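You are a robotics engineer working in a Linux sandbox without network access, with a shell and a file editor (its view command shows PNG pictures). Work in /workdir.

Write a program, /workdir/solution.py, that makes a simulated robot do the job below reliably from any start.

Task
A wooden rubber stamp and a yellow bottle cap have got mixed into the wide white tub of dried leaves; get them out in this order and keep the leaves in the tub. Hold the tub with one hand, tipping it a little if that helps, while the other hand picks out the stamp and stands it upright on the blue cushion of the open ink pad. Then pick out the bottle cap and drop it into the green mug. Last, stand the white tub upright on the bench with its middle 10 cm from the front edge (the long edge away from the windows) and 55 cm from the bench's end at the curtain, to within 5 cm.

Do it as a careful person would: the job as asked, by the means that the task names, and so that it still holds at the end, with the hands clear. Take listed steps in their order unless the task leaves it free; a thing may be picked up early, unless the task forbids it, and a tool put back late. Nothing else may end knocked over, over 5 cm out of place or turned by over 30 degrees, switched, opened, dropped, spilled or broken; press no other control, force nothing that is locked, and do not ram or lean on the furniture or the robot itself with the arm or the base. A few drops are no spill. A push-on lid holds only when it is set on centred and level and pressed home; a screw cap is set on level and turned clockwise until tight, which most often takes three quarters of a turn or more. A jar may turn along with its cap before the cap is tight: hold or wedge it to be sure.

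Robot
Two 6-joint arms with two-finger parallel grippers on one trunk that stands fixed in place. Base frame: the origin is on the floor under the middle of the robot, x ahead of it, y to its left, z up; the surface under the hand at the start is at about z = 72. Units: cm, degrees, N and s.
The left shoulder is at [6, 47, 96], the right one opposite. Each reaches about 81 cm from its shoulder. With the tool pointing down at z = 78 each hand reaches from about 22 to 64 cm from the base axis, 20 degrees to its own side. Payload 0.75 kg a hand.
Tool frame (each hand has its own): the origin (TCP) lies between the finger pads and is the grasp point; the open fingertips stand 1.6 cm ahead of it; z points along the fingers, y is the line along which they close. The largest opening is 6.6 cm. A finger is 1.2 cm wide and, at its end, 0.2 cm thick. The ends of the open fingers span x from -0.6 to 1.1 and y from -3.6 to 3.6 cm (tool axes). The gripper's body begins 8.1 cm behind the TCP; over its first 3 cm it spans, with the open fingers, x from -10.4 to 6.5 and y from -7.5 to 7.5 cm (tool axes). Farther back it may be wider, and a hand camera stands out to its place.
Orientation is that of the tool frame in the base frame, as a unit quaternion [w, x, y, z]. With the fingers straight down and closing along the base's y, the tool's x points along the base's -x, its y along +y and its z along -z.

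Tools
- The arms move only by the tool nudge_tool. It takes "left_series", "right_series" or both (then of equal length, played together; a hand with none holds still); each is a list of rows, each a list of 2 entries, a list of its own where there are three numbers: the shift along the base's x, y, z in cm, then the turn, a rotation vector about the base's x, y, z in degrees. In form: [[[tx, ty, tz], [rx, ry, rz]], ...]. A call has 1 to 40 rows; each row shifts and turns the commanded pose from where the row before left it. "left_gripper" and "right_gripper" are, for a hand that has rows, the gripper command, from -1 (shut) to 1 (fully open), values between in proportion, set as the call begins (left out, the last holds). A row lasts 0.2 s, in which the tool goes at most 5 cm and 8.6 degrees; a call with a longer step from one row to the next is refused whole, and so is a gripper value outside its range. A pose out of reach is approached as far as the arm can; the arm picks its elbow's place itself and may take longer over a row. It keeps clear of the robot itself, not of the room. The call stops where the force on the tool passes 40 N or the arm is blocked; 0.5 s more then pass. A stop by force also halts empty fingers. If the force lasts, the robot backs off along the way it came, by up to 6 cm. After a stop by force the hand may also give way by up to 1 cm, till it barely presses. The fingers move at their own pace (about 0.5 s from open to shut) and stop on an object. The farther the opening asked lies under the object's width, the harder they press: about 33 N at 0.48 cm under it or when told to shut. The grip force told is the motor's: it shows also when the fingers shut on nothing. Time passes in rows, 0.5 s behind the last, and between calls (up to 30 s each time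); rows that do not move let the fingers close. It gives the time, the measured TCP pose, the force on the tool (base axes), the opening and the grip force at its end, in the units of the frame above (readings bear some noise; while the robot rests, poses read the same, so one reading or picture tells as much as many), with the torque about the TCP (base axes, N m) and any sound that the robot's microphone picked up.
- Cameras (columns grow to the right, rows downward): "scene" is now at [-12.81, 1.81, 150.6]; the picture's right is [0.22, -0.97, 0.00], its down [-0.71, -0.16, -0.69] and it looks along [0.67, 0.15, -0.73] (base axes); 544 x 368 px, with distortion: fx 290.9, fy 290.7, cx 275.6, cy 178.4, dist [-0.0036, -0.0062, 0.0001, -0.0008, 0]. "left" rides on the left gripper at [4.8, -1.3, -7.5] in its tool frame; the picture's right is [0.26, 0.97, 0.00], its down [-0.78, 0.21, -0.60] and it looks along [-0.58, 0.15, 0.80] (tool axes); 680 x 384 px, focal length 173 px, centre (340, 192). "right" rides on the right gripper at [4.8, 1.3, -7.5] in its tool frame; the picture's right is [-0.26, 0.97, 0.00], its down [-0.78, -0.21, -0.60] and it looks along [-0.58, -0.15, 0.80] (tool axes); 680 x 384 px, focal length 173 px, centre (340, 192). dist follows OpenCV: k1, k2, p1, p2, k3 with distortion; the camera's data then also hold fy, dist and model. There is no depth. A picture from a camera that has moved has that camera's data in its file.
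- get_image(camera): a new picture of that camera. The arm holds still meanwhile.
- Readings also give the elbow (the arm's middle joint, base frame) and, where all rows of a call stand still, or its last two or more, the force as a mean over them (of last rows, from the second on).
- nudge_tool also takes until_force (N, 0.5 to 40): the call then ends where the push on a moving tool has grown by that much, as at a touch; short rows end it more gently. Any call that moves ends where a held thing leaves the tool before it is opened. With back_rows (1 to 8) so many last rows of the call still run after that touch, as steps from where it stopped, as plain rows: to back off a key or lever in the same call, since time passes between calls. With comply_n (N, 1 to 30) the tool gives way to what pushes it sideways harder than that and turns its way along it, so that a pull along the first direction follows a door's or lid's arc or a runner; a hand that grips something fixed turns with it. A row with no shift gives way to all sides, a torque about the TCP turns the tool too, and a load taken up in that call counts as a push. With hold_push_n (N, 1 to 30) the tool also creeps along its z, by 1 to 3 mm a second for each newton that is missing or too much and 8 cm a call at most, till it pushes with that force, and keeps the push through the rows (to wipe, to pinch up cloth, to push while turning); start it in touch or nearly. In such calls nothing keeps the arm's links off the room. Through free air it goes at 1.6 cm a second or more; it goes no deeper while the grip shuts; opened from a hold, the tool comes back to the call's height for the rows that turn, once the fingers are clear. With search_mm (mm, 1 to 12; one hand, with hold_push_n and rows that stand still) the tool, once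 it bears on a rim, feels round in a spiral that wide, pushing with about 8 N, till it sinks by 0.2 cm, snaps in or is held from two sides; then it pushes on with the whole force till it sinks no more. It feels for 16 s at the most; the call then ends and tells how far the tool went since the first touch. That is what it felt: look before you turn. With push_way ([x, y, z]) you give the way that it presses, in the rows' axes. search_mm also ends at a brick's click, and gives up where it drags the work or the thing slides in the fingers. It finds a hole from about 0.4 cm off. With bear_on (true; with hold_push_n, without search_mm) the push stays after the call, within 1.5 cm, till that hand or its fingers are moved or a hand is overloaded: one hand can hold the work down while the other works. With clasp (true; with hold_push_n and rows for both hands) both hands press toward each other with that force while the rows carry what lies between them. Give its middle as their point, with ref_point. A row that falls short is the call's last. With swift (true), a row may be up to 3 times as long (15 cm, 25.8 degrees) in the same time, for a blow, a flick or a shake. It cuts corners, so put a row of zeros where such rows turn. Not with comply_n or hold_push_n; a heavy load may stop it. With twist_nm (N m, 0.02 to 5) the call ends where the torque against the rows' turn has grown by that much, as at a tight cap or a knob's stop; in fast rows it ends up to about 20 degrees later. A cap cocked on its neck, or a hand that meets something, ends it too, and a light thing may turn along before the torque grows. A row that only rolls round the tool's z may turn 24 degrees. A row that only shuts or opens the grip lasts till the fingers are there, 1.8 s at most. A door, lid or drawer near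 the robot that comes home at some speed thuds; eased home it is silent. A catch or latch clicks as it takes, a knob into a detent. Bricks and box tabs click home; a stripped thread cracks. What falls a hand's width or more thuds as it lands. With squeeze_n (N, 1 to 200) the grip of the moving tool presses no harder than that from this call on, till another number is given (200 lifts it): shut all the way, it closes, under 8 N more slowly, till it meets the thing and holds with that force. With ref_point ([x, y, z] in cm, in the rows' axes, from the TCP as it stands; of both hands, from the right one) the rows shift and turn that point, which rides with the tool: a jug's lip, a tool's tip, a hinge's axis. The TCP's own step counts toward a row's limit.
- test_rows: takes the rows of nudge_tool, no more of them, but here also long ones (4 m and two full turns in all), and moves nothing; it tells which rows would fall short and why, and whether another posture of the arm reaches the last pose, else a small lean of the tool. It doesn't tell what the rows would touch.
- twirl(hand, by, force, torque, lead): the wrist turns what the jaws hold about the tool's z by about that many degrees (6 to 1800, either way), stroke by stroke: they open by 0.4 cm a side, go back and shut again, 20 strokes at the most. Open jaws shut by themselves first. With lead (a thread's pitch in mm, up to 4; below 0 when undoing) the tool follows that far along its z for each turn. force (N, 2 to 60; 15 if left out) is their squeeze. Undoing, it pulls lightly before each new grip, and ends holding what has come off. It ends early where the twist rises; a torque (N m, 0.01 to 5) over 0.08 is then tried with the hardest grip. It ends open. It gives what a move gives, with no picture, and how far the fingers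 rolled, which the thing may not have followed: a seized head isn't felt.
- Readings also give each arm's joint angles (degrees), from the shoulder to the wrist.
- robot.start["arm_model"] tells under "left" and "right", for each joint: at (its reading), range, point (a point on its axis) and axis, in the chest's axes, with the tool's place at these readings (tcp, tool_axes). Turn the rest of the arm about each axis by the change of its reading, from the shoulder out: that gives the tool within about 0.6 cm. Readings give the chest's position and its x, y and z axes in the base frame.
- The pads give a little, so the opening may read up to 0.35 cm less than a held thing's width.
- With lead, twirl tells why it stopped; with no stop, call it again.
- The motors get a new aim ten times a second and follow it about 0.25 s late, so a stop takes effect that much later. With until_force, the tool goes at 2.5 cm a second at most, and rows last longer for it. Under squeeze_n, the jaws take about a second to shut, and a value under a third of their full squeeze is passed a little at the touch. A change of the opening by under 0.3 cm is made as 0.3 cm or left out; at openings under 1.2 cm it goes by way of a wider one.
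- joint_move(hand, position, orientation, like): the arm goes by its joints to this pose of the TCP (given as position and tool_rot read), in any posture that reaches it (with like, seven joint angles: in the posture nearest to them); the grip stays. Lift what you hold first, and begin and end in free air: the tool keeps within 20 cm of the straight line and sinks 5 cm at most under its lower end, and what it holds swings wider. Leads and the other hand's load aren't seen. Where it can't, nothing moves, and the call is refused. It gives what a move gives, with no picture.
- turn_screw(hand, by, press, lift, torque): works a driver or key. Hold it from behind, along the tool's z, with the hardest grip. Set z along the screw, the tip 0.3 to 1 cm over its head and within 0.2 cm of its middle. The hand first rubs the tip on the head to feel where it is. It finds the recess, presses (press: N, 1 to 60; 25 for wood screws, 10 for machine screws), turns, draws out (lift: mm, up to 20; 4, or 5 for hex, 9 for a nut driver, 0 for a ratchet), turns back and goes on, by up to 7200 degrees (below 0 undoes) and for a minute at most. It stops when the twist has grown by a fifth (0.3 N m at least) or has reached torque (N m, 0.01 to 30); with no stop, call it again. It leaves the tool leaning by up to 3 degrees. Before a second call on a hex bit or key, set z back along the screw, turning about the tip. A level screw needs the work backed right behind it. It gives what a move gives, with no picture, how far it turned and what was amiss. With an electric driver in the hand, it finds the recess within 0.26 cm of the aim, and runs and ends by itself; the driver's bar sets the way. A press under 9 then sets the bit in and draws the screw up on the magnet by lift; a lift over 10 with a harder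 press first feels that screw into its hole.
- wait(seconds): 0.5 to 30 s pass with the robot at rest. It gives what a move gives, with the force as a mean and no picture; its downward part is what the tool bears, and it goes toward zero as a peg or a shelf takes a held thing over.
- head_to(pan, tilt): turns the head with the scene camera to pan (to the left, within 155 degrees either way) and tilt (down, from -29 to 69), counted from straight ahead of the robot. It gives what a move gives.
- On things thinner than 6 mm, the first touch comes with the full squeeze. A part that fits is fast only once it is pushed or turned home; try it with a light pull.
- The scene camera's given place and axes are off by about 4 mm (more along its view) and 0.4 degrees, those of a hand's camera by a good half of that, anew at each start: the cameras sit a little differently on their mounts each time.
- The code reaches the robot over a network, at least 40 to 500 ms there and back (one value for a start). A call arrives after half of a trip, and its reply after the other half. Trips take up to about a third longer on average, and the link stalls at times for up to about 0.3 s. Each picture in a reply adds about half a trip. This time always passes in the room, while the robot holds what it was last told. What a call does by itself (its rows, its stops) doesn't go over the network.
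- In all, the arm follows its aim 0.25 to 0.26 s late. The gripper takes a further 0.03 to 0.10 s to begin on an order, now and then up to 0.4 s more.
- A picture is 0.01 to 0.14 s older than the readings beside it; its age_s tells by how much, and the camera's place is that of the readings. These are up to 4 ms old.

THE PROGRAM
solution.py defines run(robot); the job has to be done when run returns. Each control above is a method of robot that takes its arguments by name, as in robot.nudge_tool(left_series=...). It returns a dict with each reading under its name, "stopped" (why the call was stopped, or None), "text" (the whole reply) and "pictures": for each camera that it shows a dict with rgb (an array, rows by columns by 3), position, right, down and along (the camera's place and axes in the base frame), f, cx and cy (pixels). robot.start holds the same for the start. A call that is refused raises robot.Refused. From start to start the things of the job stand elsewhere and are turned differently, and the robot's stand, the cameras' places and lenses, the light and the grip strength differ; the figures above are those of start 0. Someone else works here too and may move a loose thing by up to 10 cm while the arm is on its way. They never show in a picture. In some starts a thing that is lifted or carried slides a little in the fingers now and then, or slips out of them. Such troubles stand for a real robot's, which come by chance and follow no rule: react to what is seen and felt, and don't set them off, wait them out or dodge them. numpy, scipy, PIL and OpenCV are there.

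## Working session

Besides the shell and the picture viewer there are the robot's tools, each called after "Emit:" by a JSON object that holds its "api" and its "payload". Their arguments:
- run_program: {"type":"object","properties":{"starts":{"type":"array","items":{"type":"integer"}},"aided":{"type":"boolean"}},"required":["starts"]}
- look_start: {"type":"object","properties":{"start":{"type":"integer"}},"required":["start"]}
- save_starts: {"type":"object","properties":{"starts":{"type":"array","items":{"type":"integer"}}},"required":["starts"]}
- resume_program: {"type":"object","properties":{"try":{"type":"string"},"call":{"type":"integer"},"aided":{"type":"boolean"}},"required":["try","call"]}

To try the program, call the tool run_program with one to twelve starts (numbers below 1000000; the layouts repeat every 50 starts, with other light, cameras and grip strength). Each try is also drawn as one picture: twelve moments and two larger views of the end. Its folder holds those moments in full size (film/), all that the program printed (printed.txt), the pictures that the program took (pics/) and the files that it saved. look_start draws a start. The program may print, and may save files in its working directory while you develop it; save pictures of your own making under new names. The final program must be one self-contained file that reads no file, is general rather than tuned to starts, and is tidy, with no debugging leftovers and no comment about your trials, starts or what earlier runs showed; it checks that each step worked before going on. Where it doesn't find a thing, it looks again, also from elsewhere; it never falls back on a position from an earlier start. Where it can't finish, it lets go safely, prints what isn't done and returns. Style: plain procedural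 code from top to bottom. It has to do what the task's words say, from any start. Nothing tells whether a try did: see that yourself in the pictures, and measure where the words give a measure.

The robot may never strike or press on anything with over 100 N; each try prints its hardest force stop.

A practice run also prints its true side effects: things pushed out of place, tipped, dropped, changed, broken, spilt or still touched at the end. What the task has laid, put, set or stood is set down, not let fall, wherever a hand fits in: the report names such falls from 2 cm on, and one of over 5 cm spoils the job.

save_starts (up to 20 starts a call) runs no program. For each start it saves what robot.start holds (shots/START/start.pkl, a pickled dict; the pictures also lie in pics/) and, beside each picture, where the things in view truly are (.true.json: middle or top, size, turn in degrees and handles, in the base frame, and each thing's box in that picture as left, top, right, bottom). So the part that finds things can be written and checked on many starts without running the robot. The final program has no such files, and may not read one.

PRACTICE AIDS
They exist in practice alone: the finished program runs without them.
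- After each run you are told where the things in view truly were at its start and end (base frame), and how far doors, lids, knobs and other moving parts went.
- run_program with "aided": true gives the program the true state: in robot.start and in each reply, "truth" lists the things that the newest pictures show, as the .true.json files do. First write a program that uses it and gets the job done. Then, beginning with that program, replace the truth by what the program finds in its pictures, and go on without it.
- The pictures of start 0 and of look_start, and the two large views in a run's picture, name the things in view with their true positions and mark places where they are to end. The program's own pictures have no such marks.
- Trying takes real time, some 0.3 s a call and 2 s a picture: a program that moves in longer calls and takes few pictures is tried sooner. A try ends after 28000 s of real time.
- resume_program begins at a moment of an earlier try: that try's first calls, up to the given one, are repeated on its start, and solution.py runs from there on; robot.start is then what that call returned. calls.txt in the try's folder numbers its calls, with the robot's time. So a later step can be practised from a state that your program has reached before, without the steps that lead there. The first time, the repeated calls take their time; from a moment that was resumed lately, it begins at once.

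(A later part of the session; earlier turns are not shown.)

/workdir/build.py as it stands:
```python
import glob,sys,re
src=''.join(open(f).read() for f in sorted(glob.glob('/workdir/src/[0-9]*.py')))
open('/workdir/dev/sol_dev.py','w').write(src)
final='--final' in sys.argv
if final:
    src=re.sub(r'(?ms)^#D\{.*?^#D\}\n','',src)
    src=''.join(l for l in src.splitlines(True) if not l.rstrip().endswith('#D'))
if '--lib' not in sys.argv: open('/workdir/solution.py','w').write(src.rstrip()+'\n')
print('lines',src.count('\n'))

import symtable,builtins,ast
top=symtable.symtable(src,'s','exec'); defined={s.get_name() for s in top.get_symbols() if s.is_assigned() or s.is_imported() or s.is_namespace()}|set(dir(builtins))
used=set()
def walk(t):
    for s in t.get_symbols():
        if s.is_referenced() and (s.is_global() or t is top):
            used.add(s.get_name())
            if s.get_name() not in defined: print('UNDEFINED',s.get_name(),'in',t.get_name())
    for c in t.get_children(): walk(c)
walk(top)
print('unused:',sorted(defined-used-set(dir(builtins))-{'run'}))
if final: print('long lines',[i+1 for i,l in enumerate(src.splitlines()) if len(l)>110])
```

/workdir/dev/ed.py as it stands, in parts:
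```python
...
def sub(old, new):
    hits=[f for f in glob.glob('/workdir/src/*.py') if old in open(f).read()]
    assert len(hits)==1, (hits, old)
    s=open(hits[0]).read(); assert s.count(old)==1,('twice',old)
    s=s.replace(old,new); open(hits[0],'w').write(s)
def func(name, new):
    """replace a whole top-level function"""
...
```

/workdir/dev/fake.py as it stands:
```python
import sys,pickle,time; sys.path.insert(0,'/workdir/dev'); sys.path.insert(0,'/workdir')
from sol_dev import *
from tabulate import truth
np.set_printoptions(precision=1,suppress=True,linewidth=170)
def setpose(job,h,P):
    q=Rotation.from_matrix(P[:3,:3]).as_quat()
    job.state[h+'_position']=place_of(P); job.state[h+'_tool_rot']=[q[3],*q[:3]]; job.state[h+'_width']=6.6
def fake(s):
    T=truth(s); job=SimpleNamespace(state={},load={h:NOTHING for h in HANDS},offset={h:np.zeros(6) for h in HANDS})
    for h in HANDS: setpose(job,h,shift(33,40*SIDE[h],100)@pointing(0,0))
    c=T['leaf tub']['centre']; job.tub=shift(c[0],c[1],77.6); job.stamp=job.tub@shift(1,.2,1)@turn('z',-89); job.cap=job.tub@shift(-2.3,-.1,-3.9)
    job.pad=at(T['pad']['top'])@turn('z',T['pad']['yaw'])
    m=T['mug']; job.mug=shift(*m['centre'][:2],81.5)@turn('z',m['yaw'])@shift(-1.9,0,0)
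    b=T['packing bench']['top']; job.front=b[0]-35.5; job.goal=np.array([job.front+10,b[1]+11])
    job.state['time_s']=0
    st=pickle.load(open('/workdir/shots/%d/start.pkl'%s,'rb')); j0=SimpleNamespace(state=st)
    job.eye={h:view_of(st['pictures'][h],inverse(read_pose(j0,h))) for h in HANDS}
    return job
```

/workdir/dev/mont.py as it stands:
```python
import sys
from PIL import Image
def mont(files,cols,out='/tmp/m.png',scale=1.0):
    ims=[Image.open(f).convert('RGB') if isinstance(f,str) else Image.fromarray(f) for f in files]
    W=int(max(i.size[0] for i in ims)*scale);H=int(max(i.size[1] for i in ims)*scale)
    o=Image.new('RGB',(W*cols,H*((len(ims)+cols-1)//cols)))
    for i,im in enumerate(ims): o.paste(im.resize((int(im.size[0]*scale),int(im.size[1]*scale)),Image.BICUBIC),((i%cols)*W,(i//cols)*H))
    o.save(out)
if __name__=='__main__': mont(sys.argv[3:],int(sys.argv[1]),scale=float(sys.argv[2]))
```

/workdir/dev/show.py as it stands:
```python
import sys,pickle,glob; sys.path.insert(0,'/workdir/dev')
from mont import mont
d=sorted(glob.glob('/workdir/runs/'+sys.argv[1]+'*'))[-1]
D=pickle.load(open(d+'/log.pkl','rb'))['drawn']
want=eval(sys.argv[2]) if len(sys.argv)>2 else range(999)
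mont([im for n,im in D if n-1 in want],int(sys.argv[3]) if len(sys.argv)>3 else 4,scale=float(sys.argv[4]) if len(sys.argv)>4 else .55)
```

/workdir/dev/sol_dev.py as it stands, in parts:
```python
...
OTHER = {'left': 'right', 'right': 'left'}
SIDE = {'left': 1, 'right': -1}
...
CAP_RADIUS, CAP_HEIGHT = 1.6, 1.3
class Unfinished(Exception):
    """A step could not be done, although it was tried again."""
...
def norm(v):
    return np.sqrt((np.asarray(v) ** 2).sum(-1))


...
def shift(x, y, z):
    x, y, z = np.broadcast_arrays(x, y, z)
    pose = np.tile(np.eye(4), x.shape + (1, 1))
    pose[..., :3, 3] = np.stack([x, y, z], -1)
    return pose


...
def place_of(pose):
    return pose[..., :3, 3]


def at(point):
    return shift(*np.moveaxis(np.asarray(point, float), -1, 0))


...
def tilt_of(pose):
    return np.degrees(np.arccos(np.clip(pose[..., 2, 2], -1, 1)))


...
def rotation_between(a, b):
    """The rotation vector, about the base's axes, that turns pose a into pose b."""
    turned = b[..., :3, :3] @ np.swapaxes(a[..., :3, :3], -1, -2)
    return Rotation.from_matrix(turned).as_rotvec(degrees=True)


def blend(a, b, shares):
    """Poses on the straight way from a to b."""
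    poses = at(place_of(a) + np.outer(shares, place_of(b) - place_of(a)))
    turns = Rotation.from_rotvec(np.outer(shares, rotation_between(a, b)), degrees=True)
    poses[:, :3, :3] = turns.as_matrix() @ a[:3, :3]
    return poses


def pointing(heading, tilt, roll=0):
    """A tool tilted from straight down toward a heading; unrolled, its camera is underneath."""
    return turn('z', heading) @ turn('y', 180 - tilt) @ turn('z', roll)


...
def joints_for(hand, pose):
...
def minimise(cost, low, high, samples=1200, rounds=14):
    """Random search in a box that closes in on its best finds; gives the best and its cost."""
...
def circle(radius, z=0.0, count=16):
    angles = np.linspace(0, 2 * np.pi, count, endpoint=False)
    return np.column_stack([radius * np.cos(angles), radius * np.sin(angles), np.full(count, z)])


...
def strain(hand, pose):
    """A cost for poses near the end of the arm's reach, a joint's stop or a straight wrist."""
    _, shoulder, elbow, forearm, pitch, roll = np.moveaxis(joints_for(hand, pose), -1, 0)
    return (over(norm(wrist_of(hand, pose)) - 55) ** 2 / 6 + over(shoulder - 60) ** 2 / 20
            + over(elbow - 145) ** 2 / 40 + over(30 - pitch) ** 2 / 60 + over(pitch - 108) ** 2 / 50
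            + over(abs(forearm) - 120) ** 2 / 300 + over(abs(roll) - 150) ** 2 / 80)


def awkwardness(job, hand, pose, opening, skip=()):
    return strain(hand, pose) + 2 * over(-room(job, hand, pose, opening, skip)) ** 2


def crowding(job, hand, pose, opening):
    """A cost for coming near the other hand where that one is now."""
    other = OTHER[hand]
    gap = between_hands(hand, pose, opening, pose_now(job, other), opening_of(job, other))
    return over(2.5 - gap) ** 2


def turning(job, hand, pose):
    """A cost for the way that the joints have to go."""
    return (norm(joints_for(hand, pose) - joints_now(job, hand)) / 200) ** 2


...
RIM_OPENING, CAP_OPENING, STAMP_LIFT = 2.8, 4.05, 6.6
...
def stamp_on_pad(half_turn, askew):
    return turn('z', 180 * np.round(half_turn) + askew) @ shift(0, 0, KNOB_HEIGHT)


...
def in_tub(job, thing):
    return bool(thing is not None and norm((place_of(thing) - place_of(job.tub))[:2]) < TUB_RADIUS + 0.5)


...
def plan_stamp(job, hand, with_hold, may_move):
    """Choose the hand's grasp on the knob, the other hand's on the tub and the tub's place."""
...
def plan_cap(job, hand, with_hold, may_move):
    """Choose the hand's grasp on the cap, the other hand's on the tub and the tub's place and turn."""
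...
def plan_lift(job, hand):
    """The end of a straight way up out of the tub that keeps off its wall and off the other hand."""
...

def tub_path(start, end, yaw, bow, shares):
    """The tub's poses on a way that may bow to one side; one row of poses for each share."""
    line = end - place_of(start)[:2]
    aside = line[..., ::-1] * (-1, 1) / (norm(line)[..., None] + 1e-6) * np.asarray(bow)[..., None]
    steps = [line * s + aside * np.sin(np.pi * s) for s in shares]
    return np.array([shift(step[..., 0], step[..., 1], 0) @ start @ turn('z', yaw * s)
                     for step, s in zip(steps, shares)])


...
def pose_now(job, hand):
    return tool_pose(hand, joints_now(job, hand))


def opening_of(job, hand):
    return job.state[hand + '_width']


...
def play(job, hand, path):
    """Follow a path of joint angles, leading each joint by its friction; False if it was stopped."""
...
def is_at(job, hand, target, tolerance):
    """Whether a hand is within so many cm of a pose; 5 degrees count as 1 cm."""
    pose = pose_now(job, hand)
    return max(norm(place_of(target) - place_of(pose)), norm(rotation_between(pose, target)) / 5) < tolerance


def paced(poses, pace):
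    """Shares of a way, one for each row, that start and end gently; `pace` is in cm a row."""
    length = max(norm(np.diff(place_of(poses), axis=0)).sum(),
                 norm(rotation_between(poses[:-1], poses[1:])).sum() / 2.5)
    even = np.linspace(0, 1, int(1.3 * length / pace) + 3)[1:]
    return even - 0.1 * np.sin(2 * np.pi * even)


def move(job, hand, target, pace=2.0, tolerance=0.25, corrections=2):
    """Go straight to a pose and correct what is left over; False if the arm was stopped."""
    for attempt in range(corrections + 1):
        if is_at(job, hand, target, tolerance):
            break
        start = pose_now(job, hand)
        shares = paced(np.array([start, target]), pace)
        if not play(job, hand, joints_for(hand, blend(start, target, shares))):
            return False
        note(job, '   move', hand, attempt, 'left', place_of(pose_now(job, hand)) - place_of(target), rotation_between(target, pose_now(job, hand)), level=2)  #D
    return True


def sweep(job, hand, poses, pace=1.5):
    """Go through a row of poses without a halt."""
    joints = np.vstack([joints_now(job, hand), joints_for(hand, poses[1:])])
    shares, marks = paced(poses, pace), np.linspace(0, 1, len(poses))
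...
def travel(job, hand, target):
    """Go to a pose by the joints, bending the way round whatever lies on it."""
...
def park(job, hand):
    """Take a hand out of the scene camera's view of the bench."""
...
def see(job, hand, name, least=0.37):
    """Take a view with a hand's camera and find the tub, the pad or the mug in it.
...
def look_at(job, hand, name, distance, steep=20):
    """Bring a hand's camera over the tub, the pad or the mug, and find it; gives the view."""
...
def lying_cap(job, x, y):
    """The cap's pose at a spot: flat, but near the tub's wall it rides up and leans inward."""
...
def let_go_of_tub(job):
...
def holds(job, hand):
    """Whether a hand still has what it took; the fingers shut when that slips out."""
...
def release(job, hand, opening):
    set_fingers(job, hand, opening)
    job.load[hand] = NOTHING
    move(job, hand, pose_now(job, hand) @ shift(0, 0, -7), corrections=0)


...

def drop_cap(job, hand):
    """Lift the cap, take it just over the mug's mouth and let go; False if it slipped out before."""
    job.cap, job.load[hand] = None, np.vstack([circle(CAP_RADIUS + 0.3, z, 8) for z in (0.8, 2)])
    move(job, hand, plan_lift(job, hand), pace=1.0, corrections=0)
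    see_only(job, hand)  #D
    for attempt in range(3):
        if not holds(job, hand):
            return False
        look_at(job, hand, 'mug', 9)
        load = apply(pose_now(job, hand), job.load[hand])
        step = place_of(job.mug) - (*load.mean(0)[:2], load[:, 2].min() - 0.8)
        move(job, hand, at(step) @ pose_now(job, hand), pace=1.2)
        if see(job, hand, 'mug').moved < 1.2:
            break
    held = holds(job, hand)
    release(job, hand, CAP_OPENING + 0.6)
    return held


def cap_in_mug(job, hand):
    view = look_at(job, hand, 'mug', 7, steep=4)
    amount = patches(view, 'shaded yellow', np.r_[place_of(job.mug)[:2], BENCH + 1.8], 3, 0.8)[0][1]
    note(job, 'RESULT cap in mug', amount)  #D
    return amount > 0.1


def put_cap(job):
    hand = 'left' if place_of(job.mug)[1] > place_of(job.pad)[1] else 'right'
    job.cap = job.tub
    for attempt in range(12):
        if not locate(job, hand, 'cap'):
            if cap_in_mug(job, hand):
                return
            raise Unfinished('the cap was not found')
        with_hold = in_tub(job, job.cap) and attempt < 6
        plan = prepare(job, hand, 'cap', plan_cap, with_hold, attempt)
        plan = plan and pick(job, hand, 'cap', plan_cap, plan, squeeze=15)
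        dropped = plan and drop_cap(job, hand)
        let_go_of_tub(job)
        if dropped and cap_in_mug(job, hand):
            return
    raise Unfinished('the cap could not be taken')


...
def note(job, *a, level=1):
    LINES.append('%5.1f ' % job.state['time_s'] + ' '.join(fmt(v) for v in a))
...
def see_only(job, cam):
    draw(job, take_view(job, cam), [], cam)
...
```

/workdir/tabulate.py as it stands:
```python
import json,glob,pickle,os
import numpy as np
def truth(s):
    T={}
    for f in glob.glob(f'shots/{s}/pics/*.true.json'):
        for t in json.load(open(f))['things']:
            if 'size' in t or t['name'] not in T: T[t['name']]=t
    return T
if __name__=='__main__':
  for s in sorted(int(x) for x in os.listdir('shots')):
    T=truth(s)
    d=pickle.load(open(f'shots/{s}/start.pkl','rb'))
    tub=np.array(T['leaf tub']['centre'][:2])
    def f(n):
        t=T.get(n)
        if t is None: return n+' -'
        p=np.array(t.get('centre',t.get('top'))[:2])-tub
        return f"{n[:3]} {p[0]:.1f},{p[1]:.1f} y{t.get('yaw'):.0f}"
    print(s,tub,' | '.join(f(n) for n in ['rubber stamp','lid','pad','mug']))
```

```bash
cd /workdir && cat > dev/t28.py <<'E'
import sys; sys.path.insert(0,'/workdir/dev')
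from fake import *
part=int(sys.argv[1])
for s in range(part,40,2):
    job=fake(s); job.state['left_width']=job.state['right_width']=2.8
    p0=plan_stamp(job,'left',True,False); p=p0
    if p0.price>1.7:
        p=plan_stamp(job,'left',True,True)
        if p.price<p0.price-0.8: job.tub=p.tub
    job.stamp=job.pad@stamp_on_pad(0,0)
    out=[]
    for r,a in ((2.3,180),(2.65,130),(1.2,90),(3.4,0)):
        c=place_of(job.tub)[:2]+r*np.array([np.cos(np.radians(a)),np.sin(np.radians(a))])
        job.cap=at(place_of(lying_cap(job,*c)))
        out.append('%4.1f/%4.1f'%tuple(plan_cap(job,h,True,True).price for h in ('right','left')))
    print(s,'stamp %.1f %.1f'%(p0.price,p.price),'tub',place_of(job.tub)[:2],'mug',place_of(job.mug)[:2],'pad',place_of(job.pad)[:2],' '.join(out),flush=True)
E
(OMP_NUM_THREADS=1 python dev/t28.py 0 > /tmp/a0 & OMP_NUM_THREADS=1 python dev/t28.py 1 > /tmp/a1; wait); cat /tmp/a0 /tmp/a1 | sort -n
```

```text
0 stamp 2.3 1.4 tub [43.3  5.9] mug [ 44.1 -29.8] pad [42.1 23.4]  0.7/ 0.4  0.3/ 0.7  0.4/ 1.8  0.6/ 0.6
1 stamp 1.6 1.6 tub [44.6 -3.9] mug [ 43.2 -32.6] pad [39.5 16. ]  0.4/ 0.7  0.1/ 0.8  0.4/ 0.9  0.4/ 0.5
2 stamp 2.0 0.8 tub [37.8  8.1] mug [ 38.4 -30.2] pad [29.3 22.4]  0.5/ 0.3  0.2/ 0.4  0.5/ 0.7  0.3/ 0.3
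3 stamp 1.6 1.6 tub [39.6  1.1] mug [ 35.  -20.8] pad [29.8 13.9]  0.3/ 0.3  0.1/ 0.5  0.5/ 0.5  0.2/ 0.4
4 stamp 0.6 0.6 tub [39.6  1.1] mug [ 41.9 -18.6] pad [33.1 16.2]  0.7/ 0.3  0.3/ 0.4  0.4/ 0.6  0.2/ 0.4
5 stamp 0.8 0.8 tub [39.6  1.1] mug [ 38.7 -15.8] pad [40.7 23. ]  0.7/ 0.3  0.6/ 0.4  0.7/ 0.9  0.3/ 0.4
6 stamp 8.8 0.7 tub [39.5  3.2] mug [ 48.  -31.3] pad [46.2 21.1]  1.4/ 0.4  1.3/ 0.5  1.5/ 0.6  1.2/ 0.4
7 stamp 1.7 1.4 tub [44.6  1.1] mug [ 27.9 -17.4] pad [30.2 23. ]  0.3/ 0.3  0.2/ 0.5  0.4/ 1.8  0.5/ 0.4
8 stamp 1.2 1.2 tub [44.6  1.1] mug [ 48.3 -16. ] pad [36.7 26.8]  0.5/ 0.4  0.4/ 0.5  0.6/ 1.4  0.7/ 0.4
9 stamp 2.4 1.0 tub [38.7  3.2] mug [ 46.1 -21.5] pad [33.1 21.3]  1.0/ 0.2  0.4/ 0.4  0.5/ 1.8  0.3/ 0.5
10 stamp 2.2 1.0 tub [34.4  3.4] mug [ 24.7 -17.6] pad [23.3 12. ]  0.3/ 0.3  0.2/ 0.4  0.5/ 1.3  0.3/ 0.3
11 stamp 0.6 0.6 tub [39.6  6.1] mug [ 42.6 -16.4] pad [40.7 38.6]  0.7/ 0.3  0.4/ 0.4  0.3/ 0.7  0.3/ 0.4
12 stamp 1.0 1.0 tub [44.6  1.1] mug [ 47.7 -13.6] pad [34.8 22.1]  0.5/ 0.4  0.4/ 0.5  1.4/ 1.8  0.7/ 0.4
13 stamp 0.6 0.6 tub [39.6  6.1] mug [ 39.9 -24.4] pad [39.3 39.1]  0.5/ 0.3  0.2/ 0.4  0.3/ 0.5  0.3/ 0.4
14 stamp 0.9 0.9 tub [39.6  6.1] mug [ 27.8 -10.7] pad [30.7 21.1]  0.5/ 0.3  0.3/ 0.5  0.4/ 0.7  0.5/ 0.3
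15 stamp 3.6 1.1 tub [45.8  5.6] mug [ 42.9 -19.2] pad [48.2 34.7]  1.1/ 1.5  0.6/ 1.5  0.6/ 2.3  0.8/ 1.1
16 stamp 4.3 0.9 tub [32.6  2.8] mug [ 40.5 -23.2] pad [38.6 19.6]  0.9/ 0.4  0.5/ 0.6  1.4/ 0.6  0.5/ 0.4
17 stamp 0.6 0.6 tub [39.6 -3.9] mug [ 40.9 -27. ] pad [39.1 18.5]  0.3/ 0.5  0.1/ 0.5  0.3/ 0.6  0.3/ 0.4
18 stamp 0.5 0.5 tub [39.6  6.1] mug [ 41.  -18.7] pad [33.2 29. ]  0.5/ 0.2  0.4/ 0.4  0.3/ 0.6  0.3/ 0.4
19 stamp 2.5 0.7 tub [33.4  5.4] mug [ 33.9 -20.2] pad [38.9 18.6]  0.6/ 0.3  0.4/ 0.4  0.5/ 0.5  0.4/ 0.4
20 stamp 1.8 1.1 tub [44.6  6.1] mug [ 36.4 -14.9] pad [47.4 36.8]  1.1/ 0.4  0.8/ 0.5  0.9/ 1.4  0.4/ 0.4
21 stamp 3.7 1.5 tub [37.6 12.8] mug [ 55.7 -21.4] pad [34.2 28.5]  0.6/ 1.3  0.4/ 1.7  0.4/ 2.9  0.7/ 1.0
22 stamp 1.3 1.3 tub [39.6  1.1] mug [ 36.3 -21.6] pad [24.7 22. ]  0.4/ 0.4  0.1/ 0.4  0.4/ 1.5  0.4/ 0.2
23 stamp 6.1 0.5 tub [41.3  3.2] mug [ 41.2 -25.4] pad [42.9 23.1]  1.6/ 0.3  1.2/ 0.4  2.5/ 1.0  0.6/ 0.4
24 stamp 0.6 0.6 tub [44.6  1.1] mug [ 43.6 -25.7] pad [38.2 20.4]  0.4/ 0.5  0.2/ 0.5  0.5/ 1.4  0.7/ 0.4
25 stamp 0.7 0.7 tub [44.6  6.1] mug [ 44.6 -12.9] pad [50.8 35.8]  0.7/ 0.3  0.3/ 0.5  0.3/ 1.6  0.4/ 0.4
26 stamp 2.1 1.7 tub [44.6 -3.9] mug [ 41.8 -26.9] pad [43.4 15.6]  0.4/ 1.3  0.1/ 1.3  0.3/ 3.7  0.4/ 0.6
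27 stamp 0.7 0.7 tub [44.6  1.1] mug [ 31.5 -14.8] pad [29.6 22.5]  0.5/ 0.4  0.4/ 0.5  0.4/ 1.8  0.6/ 0.5
28 stamp 1.7 0.5 tub [40.6  2.3] mug [ 33.5 -26.5] pad [40.8 19.9]  0.6/ 0.3  0.2/ 0.4  0.6/ 0.8  0.5/ 0.5
29 stamp 1.4 1.4 tub [39.6  6.1] mug [ 43.5 -24.3] pad [28.6 21.7]  0.5/ 0.2  0.2/ 0.4  0.3/ 0.7  0.3/ 0.5
30 stamp 1.2 1.2 tub [44.6  6.1] mug [ 45.7 -20.4] pad [49.4 33.2]  0.6/ 0.4  0.3/ 0.5  0.4/ 0.9  0.5/ 0.4
31 stamp 6.5 0.9 tub [37.6  5.3] mug [ 49.6 -29.5] pad [50.8 17. ]  1.8/ 0.2  1.4/ 0.4  1.6/ 0.7  0.6/ 0.4
32 stamp 0.6 0.6 tub [44.6  1.1] mug [ 33.1 -19.1] pad [40.6 18.9]  0.3/ 0.5  0.2/ 0.7  0.8/ 2.1  0.5/ 0.7
33 stamp 2.4 1.4 tub [40.3  8.8] mug [39.2 -8.7] pad [32.6 17.6]  5.9/ 0.9  5.2/ 0.9  9.7/ 1.8  2.7/ 0.6
34 stamp 1.6 1.6 tub [44.6  1.1] mug [ 45.8 -29.6] pad [33.7 30.6]  0.3/ 0.3  0.2/ 0.5  0.8/ 1.5  0.5/ 0.5
35 stamp 1.0 1.0 tub [44.6  1.1] mug [ 42.8 -19.2] pad [42.8 27.9]  1.0/ 0.4  0.6/ 0.5  1.4/ 1.4  0.7/ 0.5
36 stamp 1.1 1.1 tub [44.6  1.1] mug [ 31.4 -25.6] pad [33.2 23.4]  0.3/ 0.3  0.2/ 0.5  0.2/ 1.5  0.5/ 0.5
37 stamp 2.4 0.6 tub [44.   5.3] mug [ 43.9 -25.2] pad [43.5 17.4]  0.9/ 3.4  0.4/ 3.2  0.6/ 4.4  1.1/ 1.3
38 stamp 2.9 1.0 tub [37.5  7.9] mug [ 45.8 -20.9] pad [42.  26.5]  0.8/ 0.2  0.4/ 0.4  0.8/ 1.1  0.3/ 0.3
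39 stamp 2.0 0.9 tub [38.7  6.1] mug [ 36.6 -21. ] pad [31.8 16.5]  1.0/ 0.3  0.7/ 0.4  0.9/ 1.4  0.7/ 0.4
```

```bash
cd /workdir && awk '$1>16 && $1<56' runs/037_start34/log.txt | cut -c1-420; python dev/show.py 037_start34 "[2,3,4,5,6,7]" 3 0.75; grep -n "STOPPED" runs/0[23]*/log.txt | cut -c1-330
```

```text
 17.2    see left tub pic 2 [-0.03 0.16 0.15] share 0.92
 17.2       learn left err [0.03 -0.16 -0.15 -0.31 0.19] offs [-0.82 0.44 -0.53 3.23 -0.42 1.47]
 17.2    stamp up [46.3 1.11 78.6] 90.0 share 0.90 score 785.6 | fallen [46.8 1.40 79.2] 10.1 0.73 761.7
 17.2 RESULT stamp [30.8 -7.61 5.20] -35.6 0.00
 17.2 plan stamp True 1.99 [-175.4 40.8 18.7 0.00 0.30 0.10 -1.04 -145.0 -34.9 0.83 0.00 0.00]
 17.2 plan moved stamp 0.67 [156.1 33.9 18.0 0.00 0.30 0.73 -0.12 -164.6 -40.4 0.71 -2.98 5.41]
 17.2 carry hand=left grip=[131.8 0.78 0.41] end=[42.2 6.45] yaw=0.01 bow=0.08 price=0.00
 24.2    fingers left 2.80 -> 2.80 0.10 None
 24.2 survey tub [45.2 0.90 77.6] share 0.74
 24.2 survey mug [46.6 -29.9 81.5] share 0.86
 24.2 survey pad [34.6 30.5 73.4] share 0.99
 24.2    glance tub [-1.36 2.79 11.2 -0.36] 0.76
 31.8    see left tub pic 4 [-0.41 0.42 -0.21] share 0.96
 31.8       learn left err [0.41 -0.42 0.21 0.63 -0.64] offs [-0.87 0.98 -1.91 3.30 0.55 0.75]
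 33.7    see left tub pic 5 [0.01 -0.05 -0.17] share 0.61
 33.7       learn left err [-0.01 0.05 0.17 0.59 -0.92] offs [-0.89 0.89 -2.20 3.39 1.29 0.59]
 35.9    move left 0 left [0.23 -0.28 1.42] [-1.17 -0.98 0.01]
 37.2    move left 1 left [0.38 -0.46 1.32] [-1.41 -1.32 -0.09]
 38.6 STOPPED left stopped in row 3 (left hand): the force on the tool passed its limit at 40 N (the readings are from after the stop); the commanded pose is now the measured one [-0.40 0.90 0.70]
 39.7    fingers left 2.80 -> 2.80 0.00 None
 41.4    move left 0 left [-0.01 0.07 -0.49] [0.47 0.53 0.40]
 46.8    move left 0 left [-0.12 0.14 0.02] [-0.19 0.48 -0.02]
 52.8    move left 0 left [-0.04 -0.04 -1.11] [0.37 0.10 -0.17]
 53.8    move left 1 left [0.17 -0.00 -0.02] [0.13 0.19 0.04]
 53.8    see left tub pic 6 [1.11 -1.31 0.28] share 0.84
 53.8       learn left err [-1.11 1.31 -0.28 -0.42 -0.08] offs [-0.90 0.99 -1.86 3.48 0.90 1.02]
 53.8    stamp up [47.5 0.07 78.6] -87.5 share 0.64 score 551.8 | fallen [50.8 -2.14 80.0] 32.5 0.64 610.1
 53.8 RESULT stamp [32.3 -7.28 5.20] -33.1 0.00
 53.8 plan stamp True 2.36 [11.3 40.5 31.5 0.00 0.30 0.98 0.61 -153.5 -44.8 0.55 0.00 0.00]
runs/023_start19/log.txt:169:252.5 STOPPED right stopped in row 5 (right hand): the force on the tool passed its limit at 40 N (the readings are from after the stop); the commanded pose is now the measured one [-1.20 -0.90 1.50]
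runs/028_start23/log.txt:10: 17.5 STOPPED left stopped in row 3 (left hand): the force on the tool passed its limit at 40 N (the readings are from after the stop); the commanded pose is now the measured one [-16.9 21.9 -4.80]
runs/028_start23/log.txt:18: 24.9 STOPPED left stopped in row 4 (left hand): the force on the tool passed its limit at 40 N (the readings are from after the stop); the commanded pose is now the measured one [-22.9 27.7 -4.00]
runs/033_start30/log.txt:158:233.6 STOPPED right stopped in row 6 (right hand): the force on the tool passed its limit at 40 N (the readings are from after the stop) (hand on the other arm); the commanded pose is now the measured one [-4.20 -5.60 6.40]
runs/037_start34/log.txt:28: 38.6 STOPPED left stopped in row 3 (left hand): the force on the tool passed its limit at 40 N (the readings are from after the stop); the commanded pose is now the measured one [-0.40 0.90 0.70]
```

View /tmp/m.png

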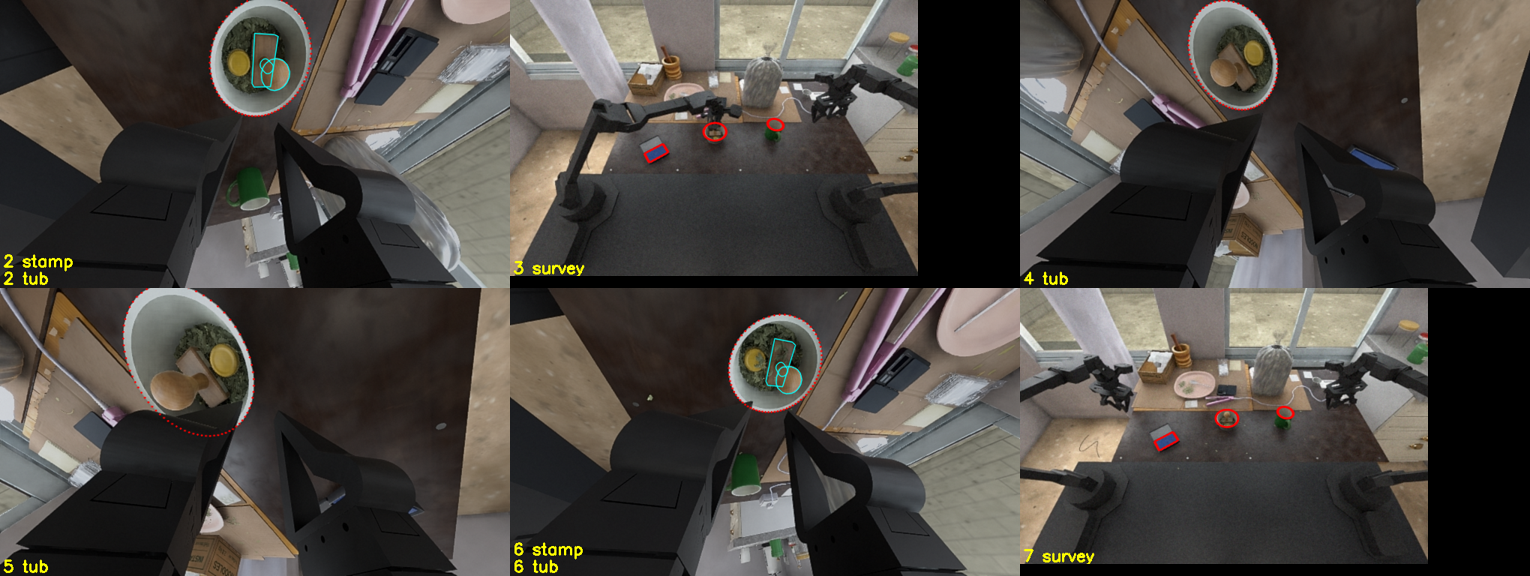

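```bash
cd /workdir && sed -n 14,26p runs/037_start34/calls.txt; cat > solution.py <<'E'
import re
def show(r, tag):
    s = str(r.get('truth'))
    print(tag, r.get('left_position'), r.get('left_force'), [m.group(0)[8:] for m in re.finditer(r"'name': '(leaf tub|rubber stamp)'.{0,100}", s)])
def run(robot):
    show(robot.get_image(camera='left'), 'img')
    robot.get_image(camera='scene'); robot.get_image(camera='right')
E
```

```text
14 31.9 s get_image
15 33.7 s nudge_tool
16 33.9 s get_image
17 35.9 s nudge_tool
18 37.2 s nudge_tool
19 38.6 s nudge_tool
20 39.7 s nudge_tool
21 41.4 s nudge_tool
22 45.8 s nudge_tool
23 46.8 s nudge_tool
24 51.8 s nudge_tool
25 52.8 s nudge_tool
26 53.8 s nudge_tool
```

Emit:
{"api": "resume_program", "payload": {"try": "037_start34", "call": 17, "aided": true}}

```text
start 34: the program ran to its end; ended at 37 s after 3 calls; force stops 0; side effects: leaf tub is still touched; picture: runs/043_start34/film.png
truly, at the start (base frame, cm): leaf tub middle [44.6, 1.1, 74.8], turned -90.0 degrees; rubber stamp middle [45.6, 1.3, 76.3], turned -89.0 degrees; pad top [33.7, 30.6, 73.4], turned -54.0 degrees; lid middle [42.3, 1.0, 73.0], turned -90.0 degrees; mug middle [43.9, -29.9, 76.7], turned -170.0 degrees; packing bench top [58.5, -11.0, 72.0], turned -90.0 degrees; ink pad middle [36.6, 32.7, 72.8], turned -54.0 degrees; leaf sack middle [72.7, -25.7, 90.8], turned -90.0 degrees; crimping iron jaw middle [60.1, 5.7, 73.5], turned to 16.0 degrees (shut 16.0, open 0.0); mini crimping iron middle [63.2, 3.8, 73.5], turned 93.0 degrees; unsealed tea bag middle [59.9, 21.3, 72.5], its own corners [[62.1, 25.3, 72.6], [56.7, 24.6, 72.6], [57.7, 17.6, 72.5], [63.1, 18.4, 72.5]], 100% lying open; crimping iron cord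 middle [65.2, -39.0, 72.9]
truly, at the end (base frame, cm): leaf tub middle [45.5, 0.1, 74.8], turned -90.0 degrees; rubber stamp middle [46.7, 0.3, 76.3], turned -86.0 degrees; pad top [33.7, 30.6, 73.4], turned -54.0 degrees; lid middle [43.1, 0.1, 73.1], turned -93.0 degrees; mug middle [43.9, -29.9, 76.7], turned -170.0 degrees; packing bench top [58.5, -11.0, 72.0], turned -90.0 degrees; crimping iron jaw middle [60.1, 5.7, 73.5], turned to 16.0 degrees (shut 16.0, open 0.0); mini crimping iron middle [63.2, 3.8, 73.5], turned 93.0 degrees; unsealed tea bag middle [59.9, 21.3, 72.5], its own corners [[62.1, 25.3, 72.6], [56.7, 24.6, 72.6], [57.7, 17.6, 72.5], [63.1, 18.4, 72.5]], 100% lying open; ink pad middle [36.6, 32.7, 72.8], turned -54.0 degrees; pocket scale middle [71.4, 3.3, 73.2], turned -96.0 degrees; scale lid middle [70.8, -2.7, 73.9], turned to 180.0 degrees (shut 0.0, open 180.0); plastic plate middle [76.5, 21.0, 73.4], turned -90.0 degrees; plastic spoon middle [76.9, 17.6, 73.0], turned 71.0 degrees; crimping iron cord middle [65.2, -39.0, 72.9]; leaf sack middle [72.7, -25.7, 90.8], turned -90.0 degrees
truly, parts that move: crimping iron jaw turns from 16 (shut) to 0 (open) degrees: 16 at the start, 16 to 16 on the way, 16 at the end; scale lid turns from 0 (shut) to 180 (open) degrees: 180 at the start, 180 to 180 on the way, 180 at the end
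img None None ["'leaf tub', 'centre': [45.5, 0.1, 74.8], 'size': [11.8, 11.8, 5.6], 'yaw': -90.0, 'tilt': 0, 'foot_top_z': [71", "'rubber stamp', 'centre': [46.7, 0.3, 76.3], 'size': [6.2, 3.2, 7.8], 'yaw': -86.0, 'tilt': 0, 'foot_top_z': [72.4"]
```

```bash
cd /workdir && ls runs/043_start34/pics; python - <<'E'
import cv2,glob,numpy as np,pickle
d=pickle.load(open('runs/037_start34/log.pkl','rb'))
a=np.asarray(d['pictures'][5]['rgb'])[...,::-1]
fs=sorted(glob.glob('runs/043_start34/pics/*.png')); print(fs)
l=cv2.imread([f for f in fs if 'left' in f][-1]); s=cv2.imread([f for f in fs if 'scene' in f][-1]); r=cv2.imread([f for f in fs if 'right' in f][-1])
g=lambda im:(255*(im/255.)**0.7).astype(np.uint8)
top=np.hstack([cv2.resize(g(x[0:300,140:480]),None,fx=2,fy=2) for x in (a,l)])
bot=np.hstack([cv2.resize(g(s[100:220,200:336]),(680,600),interpolation=cv2.INTER_CUBIC),cv2.resize(g(r),(680,600))])
cv2.imwrite('/tmp/m.png',np.vstack([top,bot]))
E
```

```text
023_left.json
023_left.png
024_scene.json
024_scene.png
025_right.json
025_right.png
['runs/043_start34/pics/023_left.png', 'runs/043_start34/pics/024_scene.png', 'runs/043_start34/pics/025_right.png']
```

View /tmp/m.png

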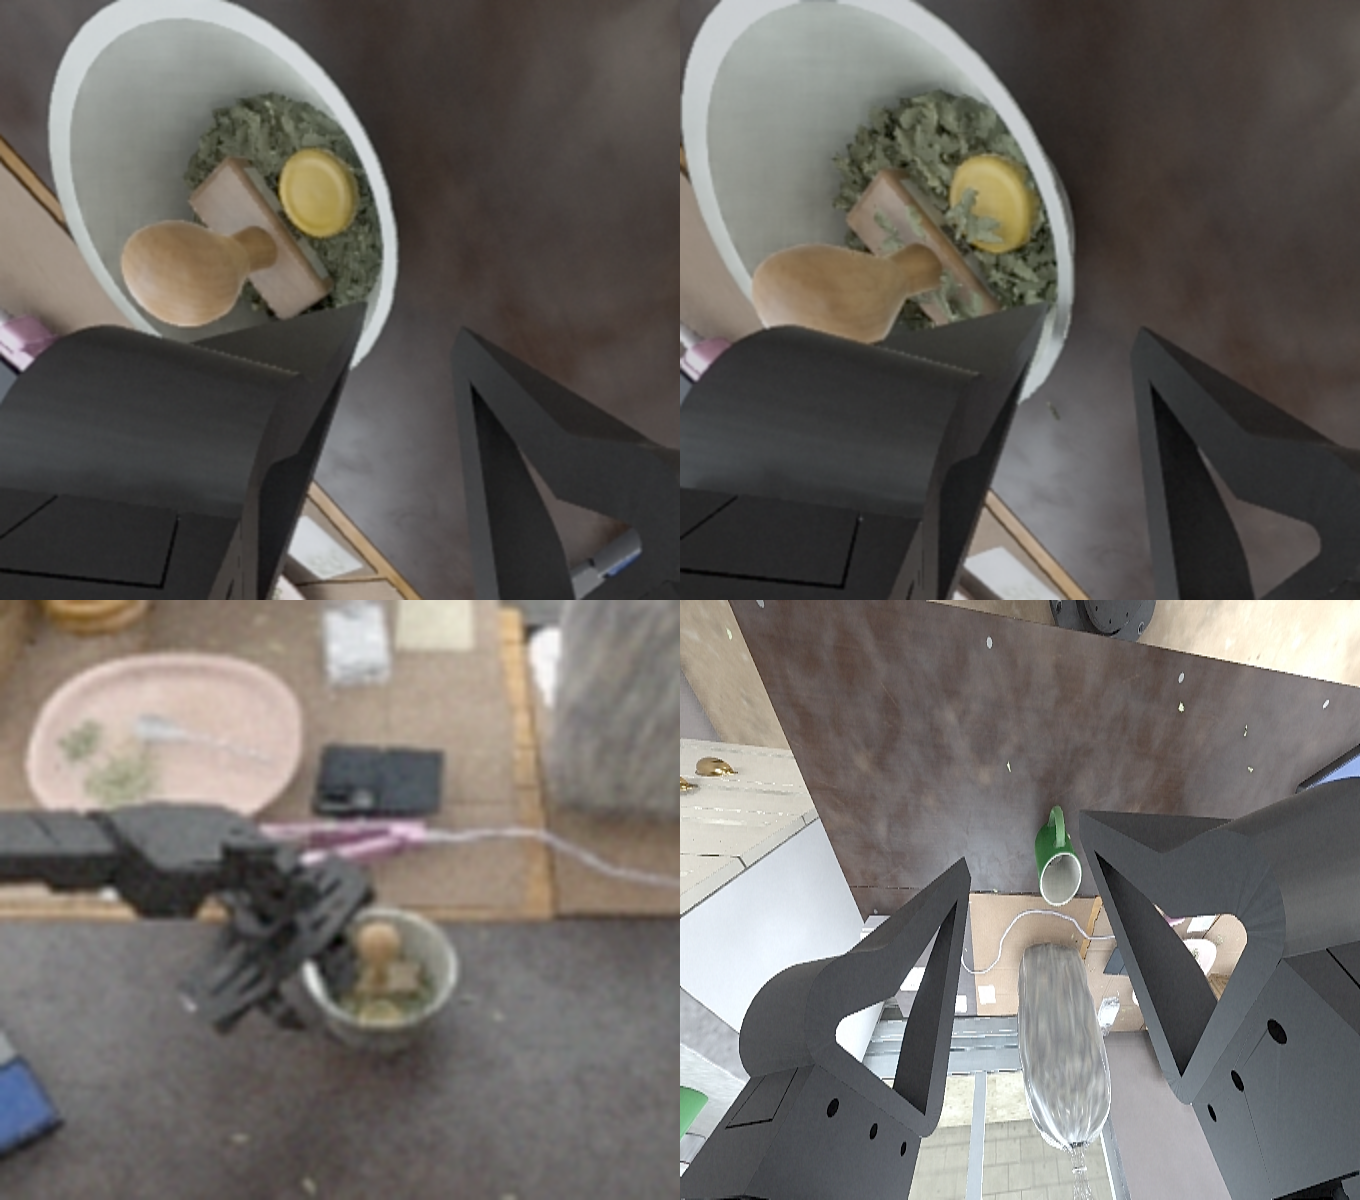

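```bash
cd /workdir && cat > /tmp/e.py <<'E'
import sys; sys.path.insert(0,'/workdir/dev')
from ed import *
before('tub_path','''def plan_drop(job, hand):
    """The tool's pose, from the middle of the mug's rim, that has the cap just inside the mug."""
    def pose_for(heading, tilt, roll):
        return shift(0, 0, -1) @ pointing(heading, tilt, roll) @ at(-job.load[hand].mean(0))

    def cost(heading, tilt, roll):
        pose = at(place_of(job.mug)) @ pose_for(heading, tilt, roll)
        return (awkwardness(job, hand, shift(0, 0, 3.5) @ pose, CAP_OPENING) + (tilt / 12) ** 2
                + crowding(job, hand, pose, CAP_OPENING) + turning(job, hand, pose))

    return pose_for(*minimise(cost, (-180, 0, -180), (180, 30, 180), 600)[0])


def hand_for_cap(job, hand):
    """Keep to a hand, unless the other one has it much easier, the reach to the mug included."""
    def price(each):
        over_mug = at(place_of(job.mug)) @ pointing(-60 * SIDE[each], 10)
        return plan_cap(job, each, True, True).price + strain(each, over_mug)

    own = price(hand)
    return hand if own < 3 or own < price(OTHER[hand]) + 2 else OTHER[hand]
''')
func('drop_cap','''def drop_cap(job, hand):
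    """Lift the cap and let it go just inside the mug, whose wall keeps it from springing off sideways.

    False if it slipped out before.
    """
    job.cap, job.load[hand] = None, np.vstack([circle(CAP_RADIUS + 0.3, z, 8) for z in (0.8, 2)])
    move(job, hand, plan_lift(job, hand), pace=1.0, corrections=0)
    see_only(job, hand)  #D
    if SIDE[hand] * (place_of(job.mug) - place_of(job.tub))[1] < 0:   # the other arm is in the way
        park(job, hand)
        let_go_of_tub(job)
    for attempt in range(4):
        if not holds(job, hand):
            return False
        look_at(job, hand, 'mug', 9)
        inside = plan_drop(job, hand)
        travel(job, hand, at(place_of(job.mug) + (0, 0, 3.5)) @ inside)
        if see(job, hand, 'mug').moved > 1.2:
            continue
        move(job, hand, at(place_of(job.mug)) @ inside, pace=1.0, corrections=1)
        note(job, '   drop', place_of(pose_now(job, hand)) - place_of(at(place_of(job.mug)) @ inside), tilt_of(inside))  #D
        if see(job, hand, 'mug').moved < 1.5 and is_at(job, hand, at(place_of(job.mug)) @ inside, 1.2):
            held = holds(job, hand)
            release(job, hand, opening_of(job, hand) + 0.6)
            return held
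        move(job, hand, shift(0, 0, 5) @ pose_now(job, hand), corrections=0)
    raise Unfinished('the mug could not be reached with the cap')
''')
sub("""        with_hold = in_tub(job, job.cap) and attempt < 6
""","""        with_hold = in_tub(job, job.cap) and attempt < 6
        if with_hold:
            hand = hand_for_cap(job, hand)
""")
func('move','''def move(job, hand, target, pace=2.0, tolerance=0.25, corrections=2):
    """Go straight to a pose and correct what is left over; False if the arm was stopped or blocked."""
    for attempt in range(corrections + 1):
        if is_at(job, hand, target, tolerance):
            break
        start = pose_now(job, hand)
        shares = paced(np.array([start, target]), pace)
        if not play(job, hand, joints_for(hand, blend(start, target, shares))):
            return False
        note(job, '   move', hand, attempt, 'left', place_of(pose_now(job, hand)) - place_of(target), rotation_between(target, pose_now(job, hand)), level=2)  #D
        before, after = (norm(place_of(target) - place_of(pose)) for pose in (start, pose_now(job, hand)))
        if attempt > 0 and after > max(1.1, 0.7 * before):
            note(job, 'BLOCKED', hand)  #D
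            return False
    return True
''')
E
python /tmp/e.py && python build.py; cat dev/ed.py; grep -h "   move" runs/03[37]_*/log.txt | awk '$4>0' | sed 's/[][]/ /g' | awk '{d=sqrt($6^2+$7^2+$8^2); if (d>0.8) print}' | head -30
```

```text
lines 1642
unused: []
import glob
def sub(old, new):
    hits=[f for f in glob.glob('/workdir/src/*.py') if old in open(f).read()]
    assert len(hits)==1, (hits, old)
    s=open(hits[0]).read(); assert s.count(old)==1,('twice',old)
    s=s.replace(old,new); open(hits[0],'w').write(s)
def func(name, new):
    """replace a whole top-level function"""
    import re
    hits=[f for f in glob.glob('/workdir/src/*.py') if '\ndef '+name+'(' in open(f).read()]
    assert len(hits)==1,(hits,name)
    s=open(hits[0]).read(); a=s.index('\ndef '+name+'(')+1
    m=re.search(r'\n\n\n(?=\S)',s[a:]); b=a+m.start()+1 if m else len(s)
    if new: s=s[:a]+new.strip('\n')+'\n'+s[b:]
    else: s=s[:a]+s[b+2:]
    open(hits[0],'w').write(s)
def before(name, new):
    sub('\ndef '+name+'(', '\n'+new.strip('\n')+'\n\n\ndef '+name+'(')
183.3    move left 1 left  0.22 -0.18 0.77   -0.82 -1.15 -0.15 
168.3    move left 1 left  0.14 -0.34 0.77   -0.99 -0.87 0.01 
161.1    move right 1 left  0.24 0.37 0.83   0.86 -0.63 0.26 
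159.5    move left 1 left  0.44 -0.13 0.76   -0.59 -0.53 0.21 
 37.2    move left 1 left  0.38 -0.46 1.32   -1.41 -1.32 -0.09 
301.5    move right 1 left  -0.20 -0.11 -0.99   -0.62 0.35 0.08 
137.1    move right 1 left  0.59 0.22 1.17   1.36 -1.33 -0.50 
138.4    move right 2 left  0.63 0.30 1.13   1.10 -0.91 -0.41 
172.6    move right 1 left  -0.41 -0.39 -1.34   -0.88 0.76 0.05 
173.9    move right 2 left  -0.28 -0.17 -0.90   -1.09 0.84 0.19 
225.7    move left 1 left  -0.15 0.55 -0.61   0.82 0.18 -0.07 
```

```bash
cd /workdir && grep -B6 -A5 "^137.1    move right 1\|^172.6    move right 1\|^301.5    move right 1" runs/03[37]_*/log.txt | cut -c6-200 | grep -v learn
```

```text
037_start34/log.txt-292.1    glance tub [-1.61 -2.45 11.1 -0.20] 0.75
037_start34/log.txt-296.5    see right tub pic 41 [-0.53 0.03 -0.26] share 0.83
037_start34/log.txt-298.5    see right tub pic 42 [0.12 0.02 0.08] share 0.61
037_start34/log.txt-300.5    move right 0 left [0.02 -0.05 -0.86] [-0.27 0.49 -0.40]
037_start34/log.txt:301.5    move right 1 left [-0.20 -0.11 -0.99] [-0.62 0.35 0.08]
037_start34/log.txt-302.9    move right 2 left [0.00 -0.13 0.08] [-0.28 0.45 0.10]
037_start34/log.txt-303.8    pinch [-54.9 -0.03 0.90] off [-0.09 0.03 -0.10]
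037_start34/log.txt-304.8    fingers right 2.35 -> 2.30 0.00 None
037_start34/log.txt-306.1    fingers right 1.80 -> 1.81 0.00 None
037_start34/log.txt-307.1    fingers right 1.25 -> 1.20 0.00 None

037_start36/log.txt-128.2    glance tub [-3.08 -0.13 10.9 -0.93] 0.76
037_start36/log.txt-131.2    see right tub pic 18 [0.35 0.04 -0.02] share 0.89
037_start36/log.txt-133.5    see right tub pic 19 [0.01 -0.01 0.05] share 0.77
037_start36/log.txt-135.7    move right 0 left [0.50 -0.07 1.24] [0.76 -0.88 -0.06]
037_start36/log.txt:137.1    move right 1 left [0.59 0.22 1.17] [1.36 -1.33 -0.50]
037_start36/log.txt-138.4    move right 2 left [0.63 0.30 1.13] [1.10 -0.91 -0.41]
037_start36/log.txt-139.5    fingers right 2.80 -> 2.81 0.20 None
037_start36/log.txt-141.2    move right 0 left [-1.31 -0.80 -3.62] [-2.78 2.58 0.44]
037_start36/log.txt-149.2    move right 0 left [-0.12 -0.20 -0.29] [-0.51 1.03 -0.22]
037_start36/log.txt-155.8    move right 0 left [0.05 0.02 -0.84] [-0.63 0.20 0.44]

037_start36/log.txt-163.6    glance tub [-3.63 0.39 11.3 -0.92] 0.78
037_start36/log.txt-166.6    see right tub pic 22 [0.26 0.10 0.08] share 0.98
037_start36/log.txt-168.9    see right tub pic 23 [0.02 -0.02 0.02] share 0.73
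037_start36/log.txt-171.3    move right 0 left [0.42 -0.09 1.21] [0.70 -0.86 -0.28]
037_start36/log.txt:172.6    move right 1 left [-0.41 -0.39 -1.34] [-0.88 0.76 0.05]
037_start36/log.txt-173.9    move right 2 left [-0.28 -0.17 -0.90] [-1.09 0.84 0.19]
037_start36/log.txt-174.9    pinch [-123.6 0.18 0.28] off [-0.12 0.37 0.78]
037_start36/log.txt-176.2    fingers right 2.35 -> 2.30 0.00 None
037_start36/log.txt-177.4    fingers right 1.80 -> 1.81 0.00 None
037_start36/log.txt-178.7    fingers right 1.25 -> 1.20 0.10 None
```

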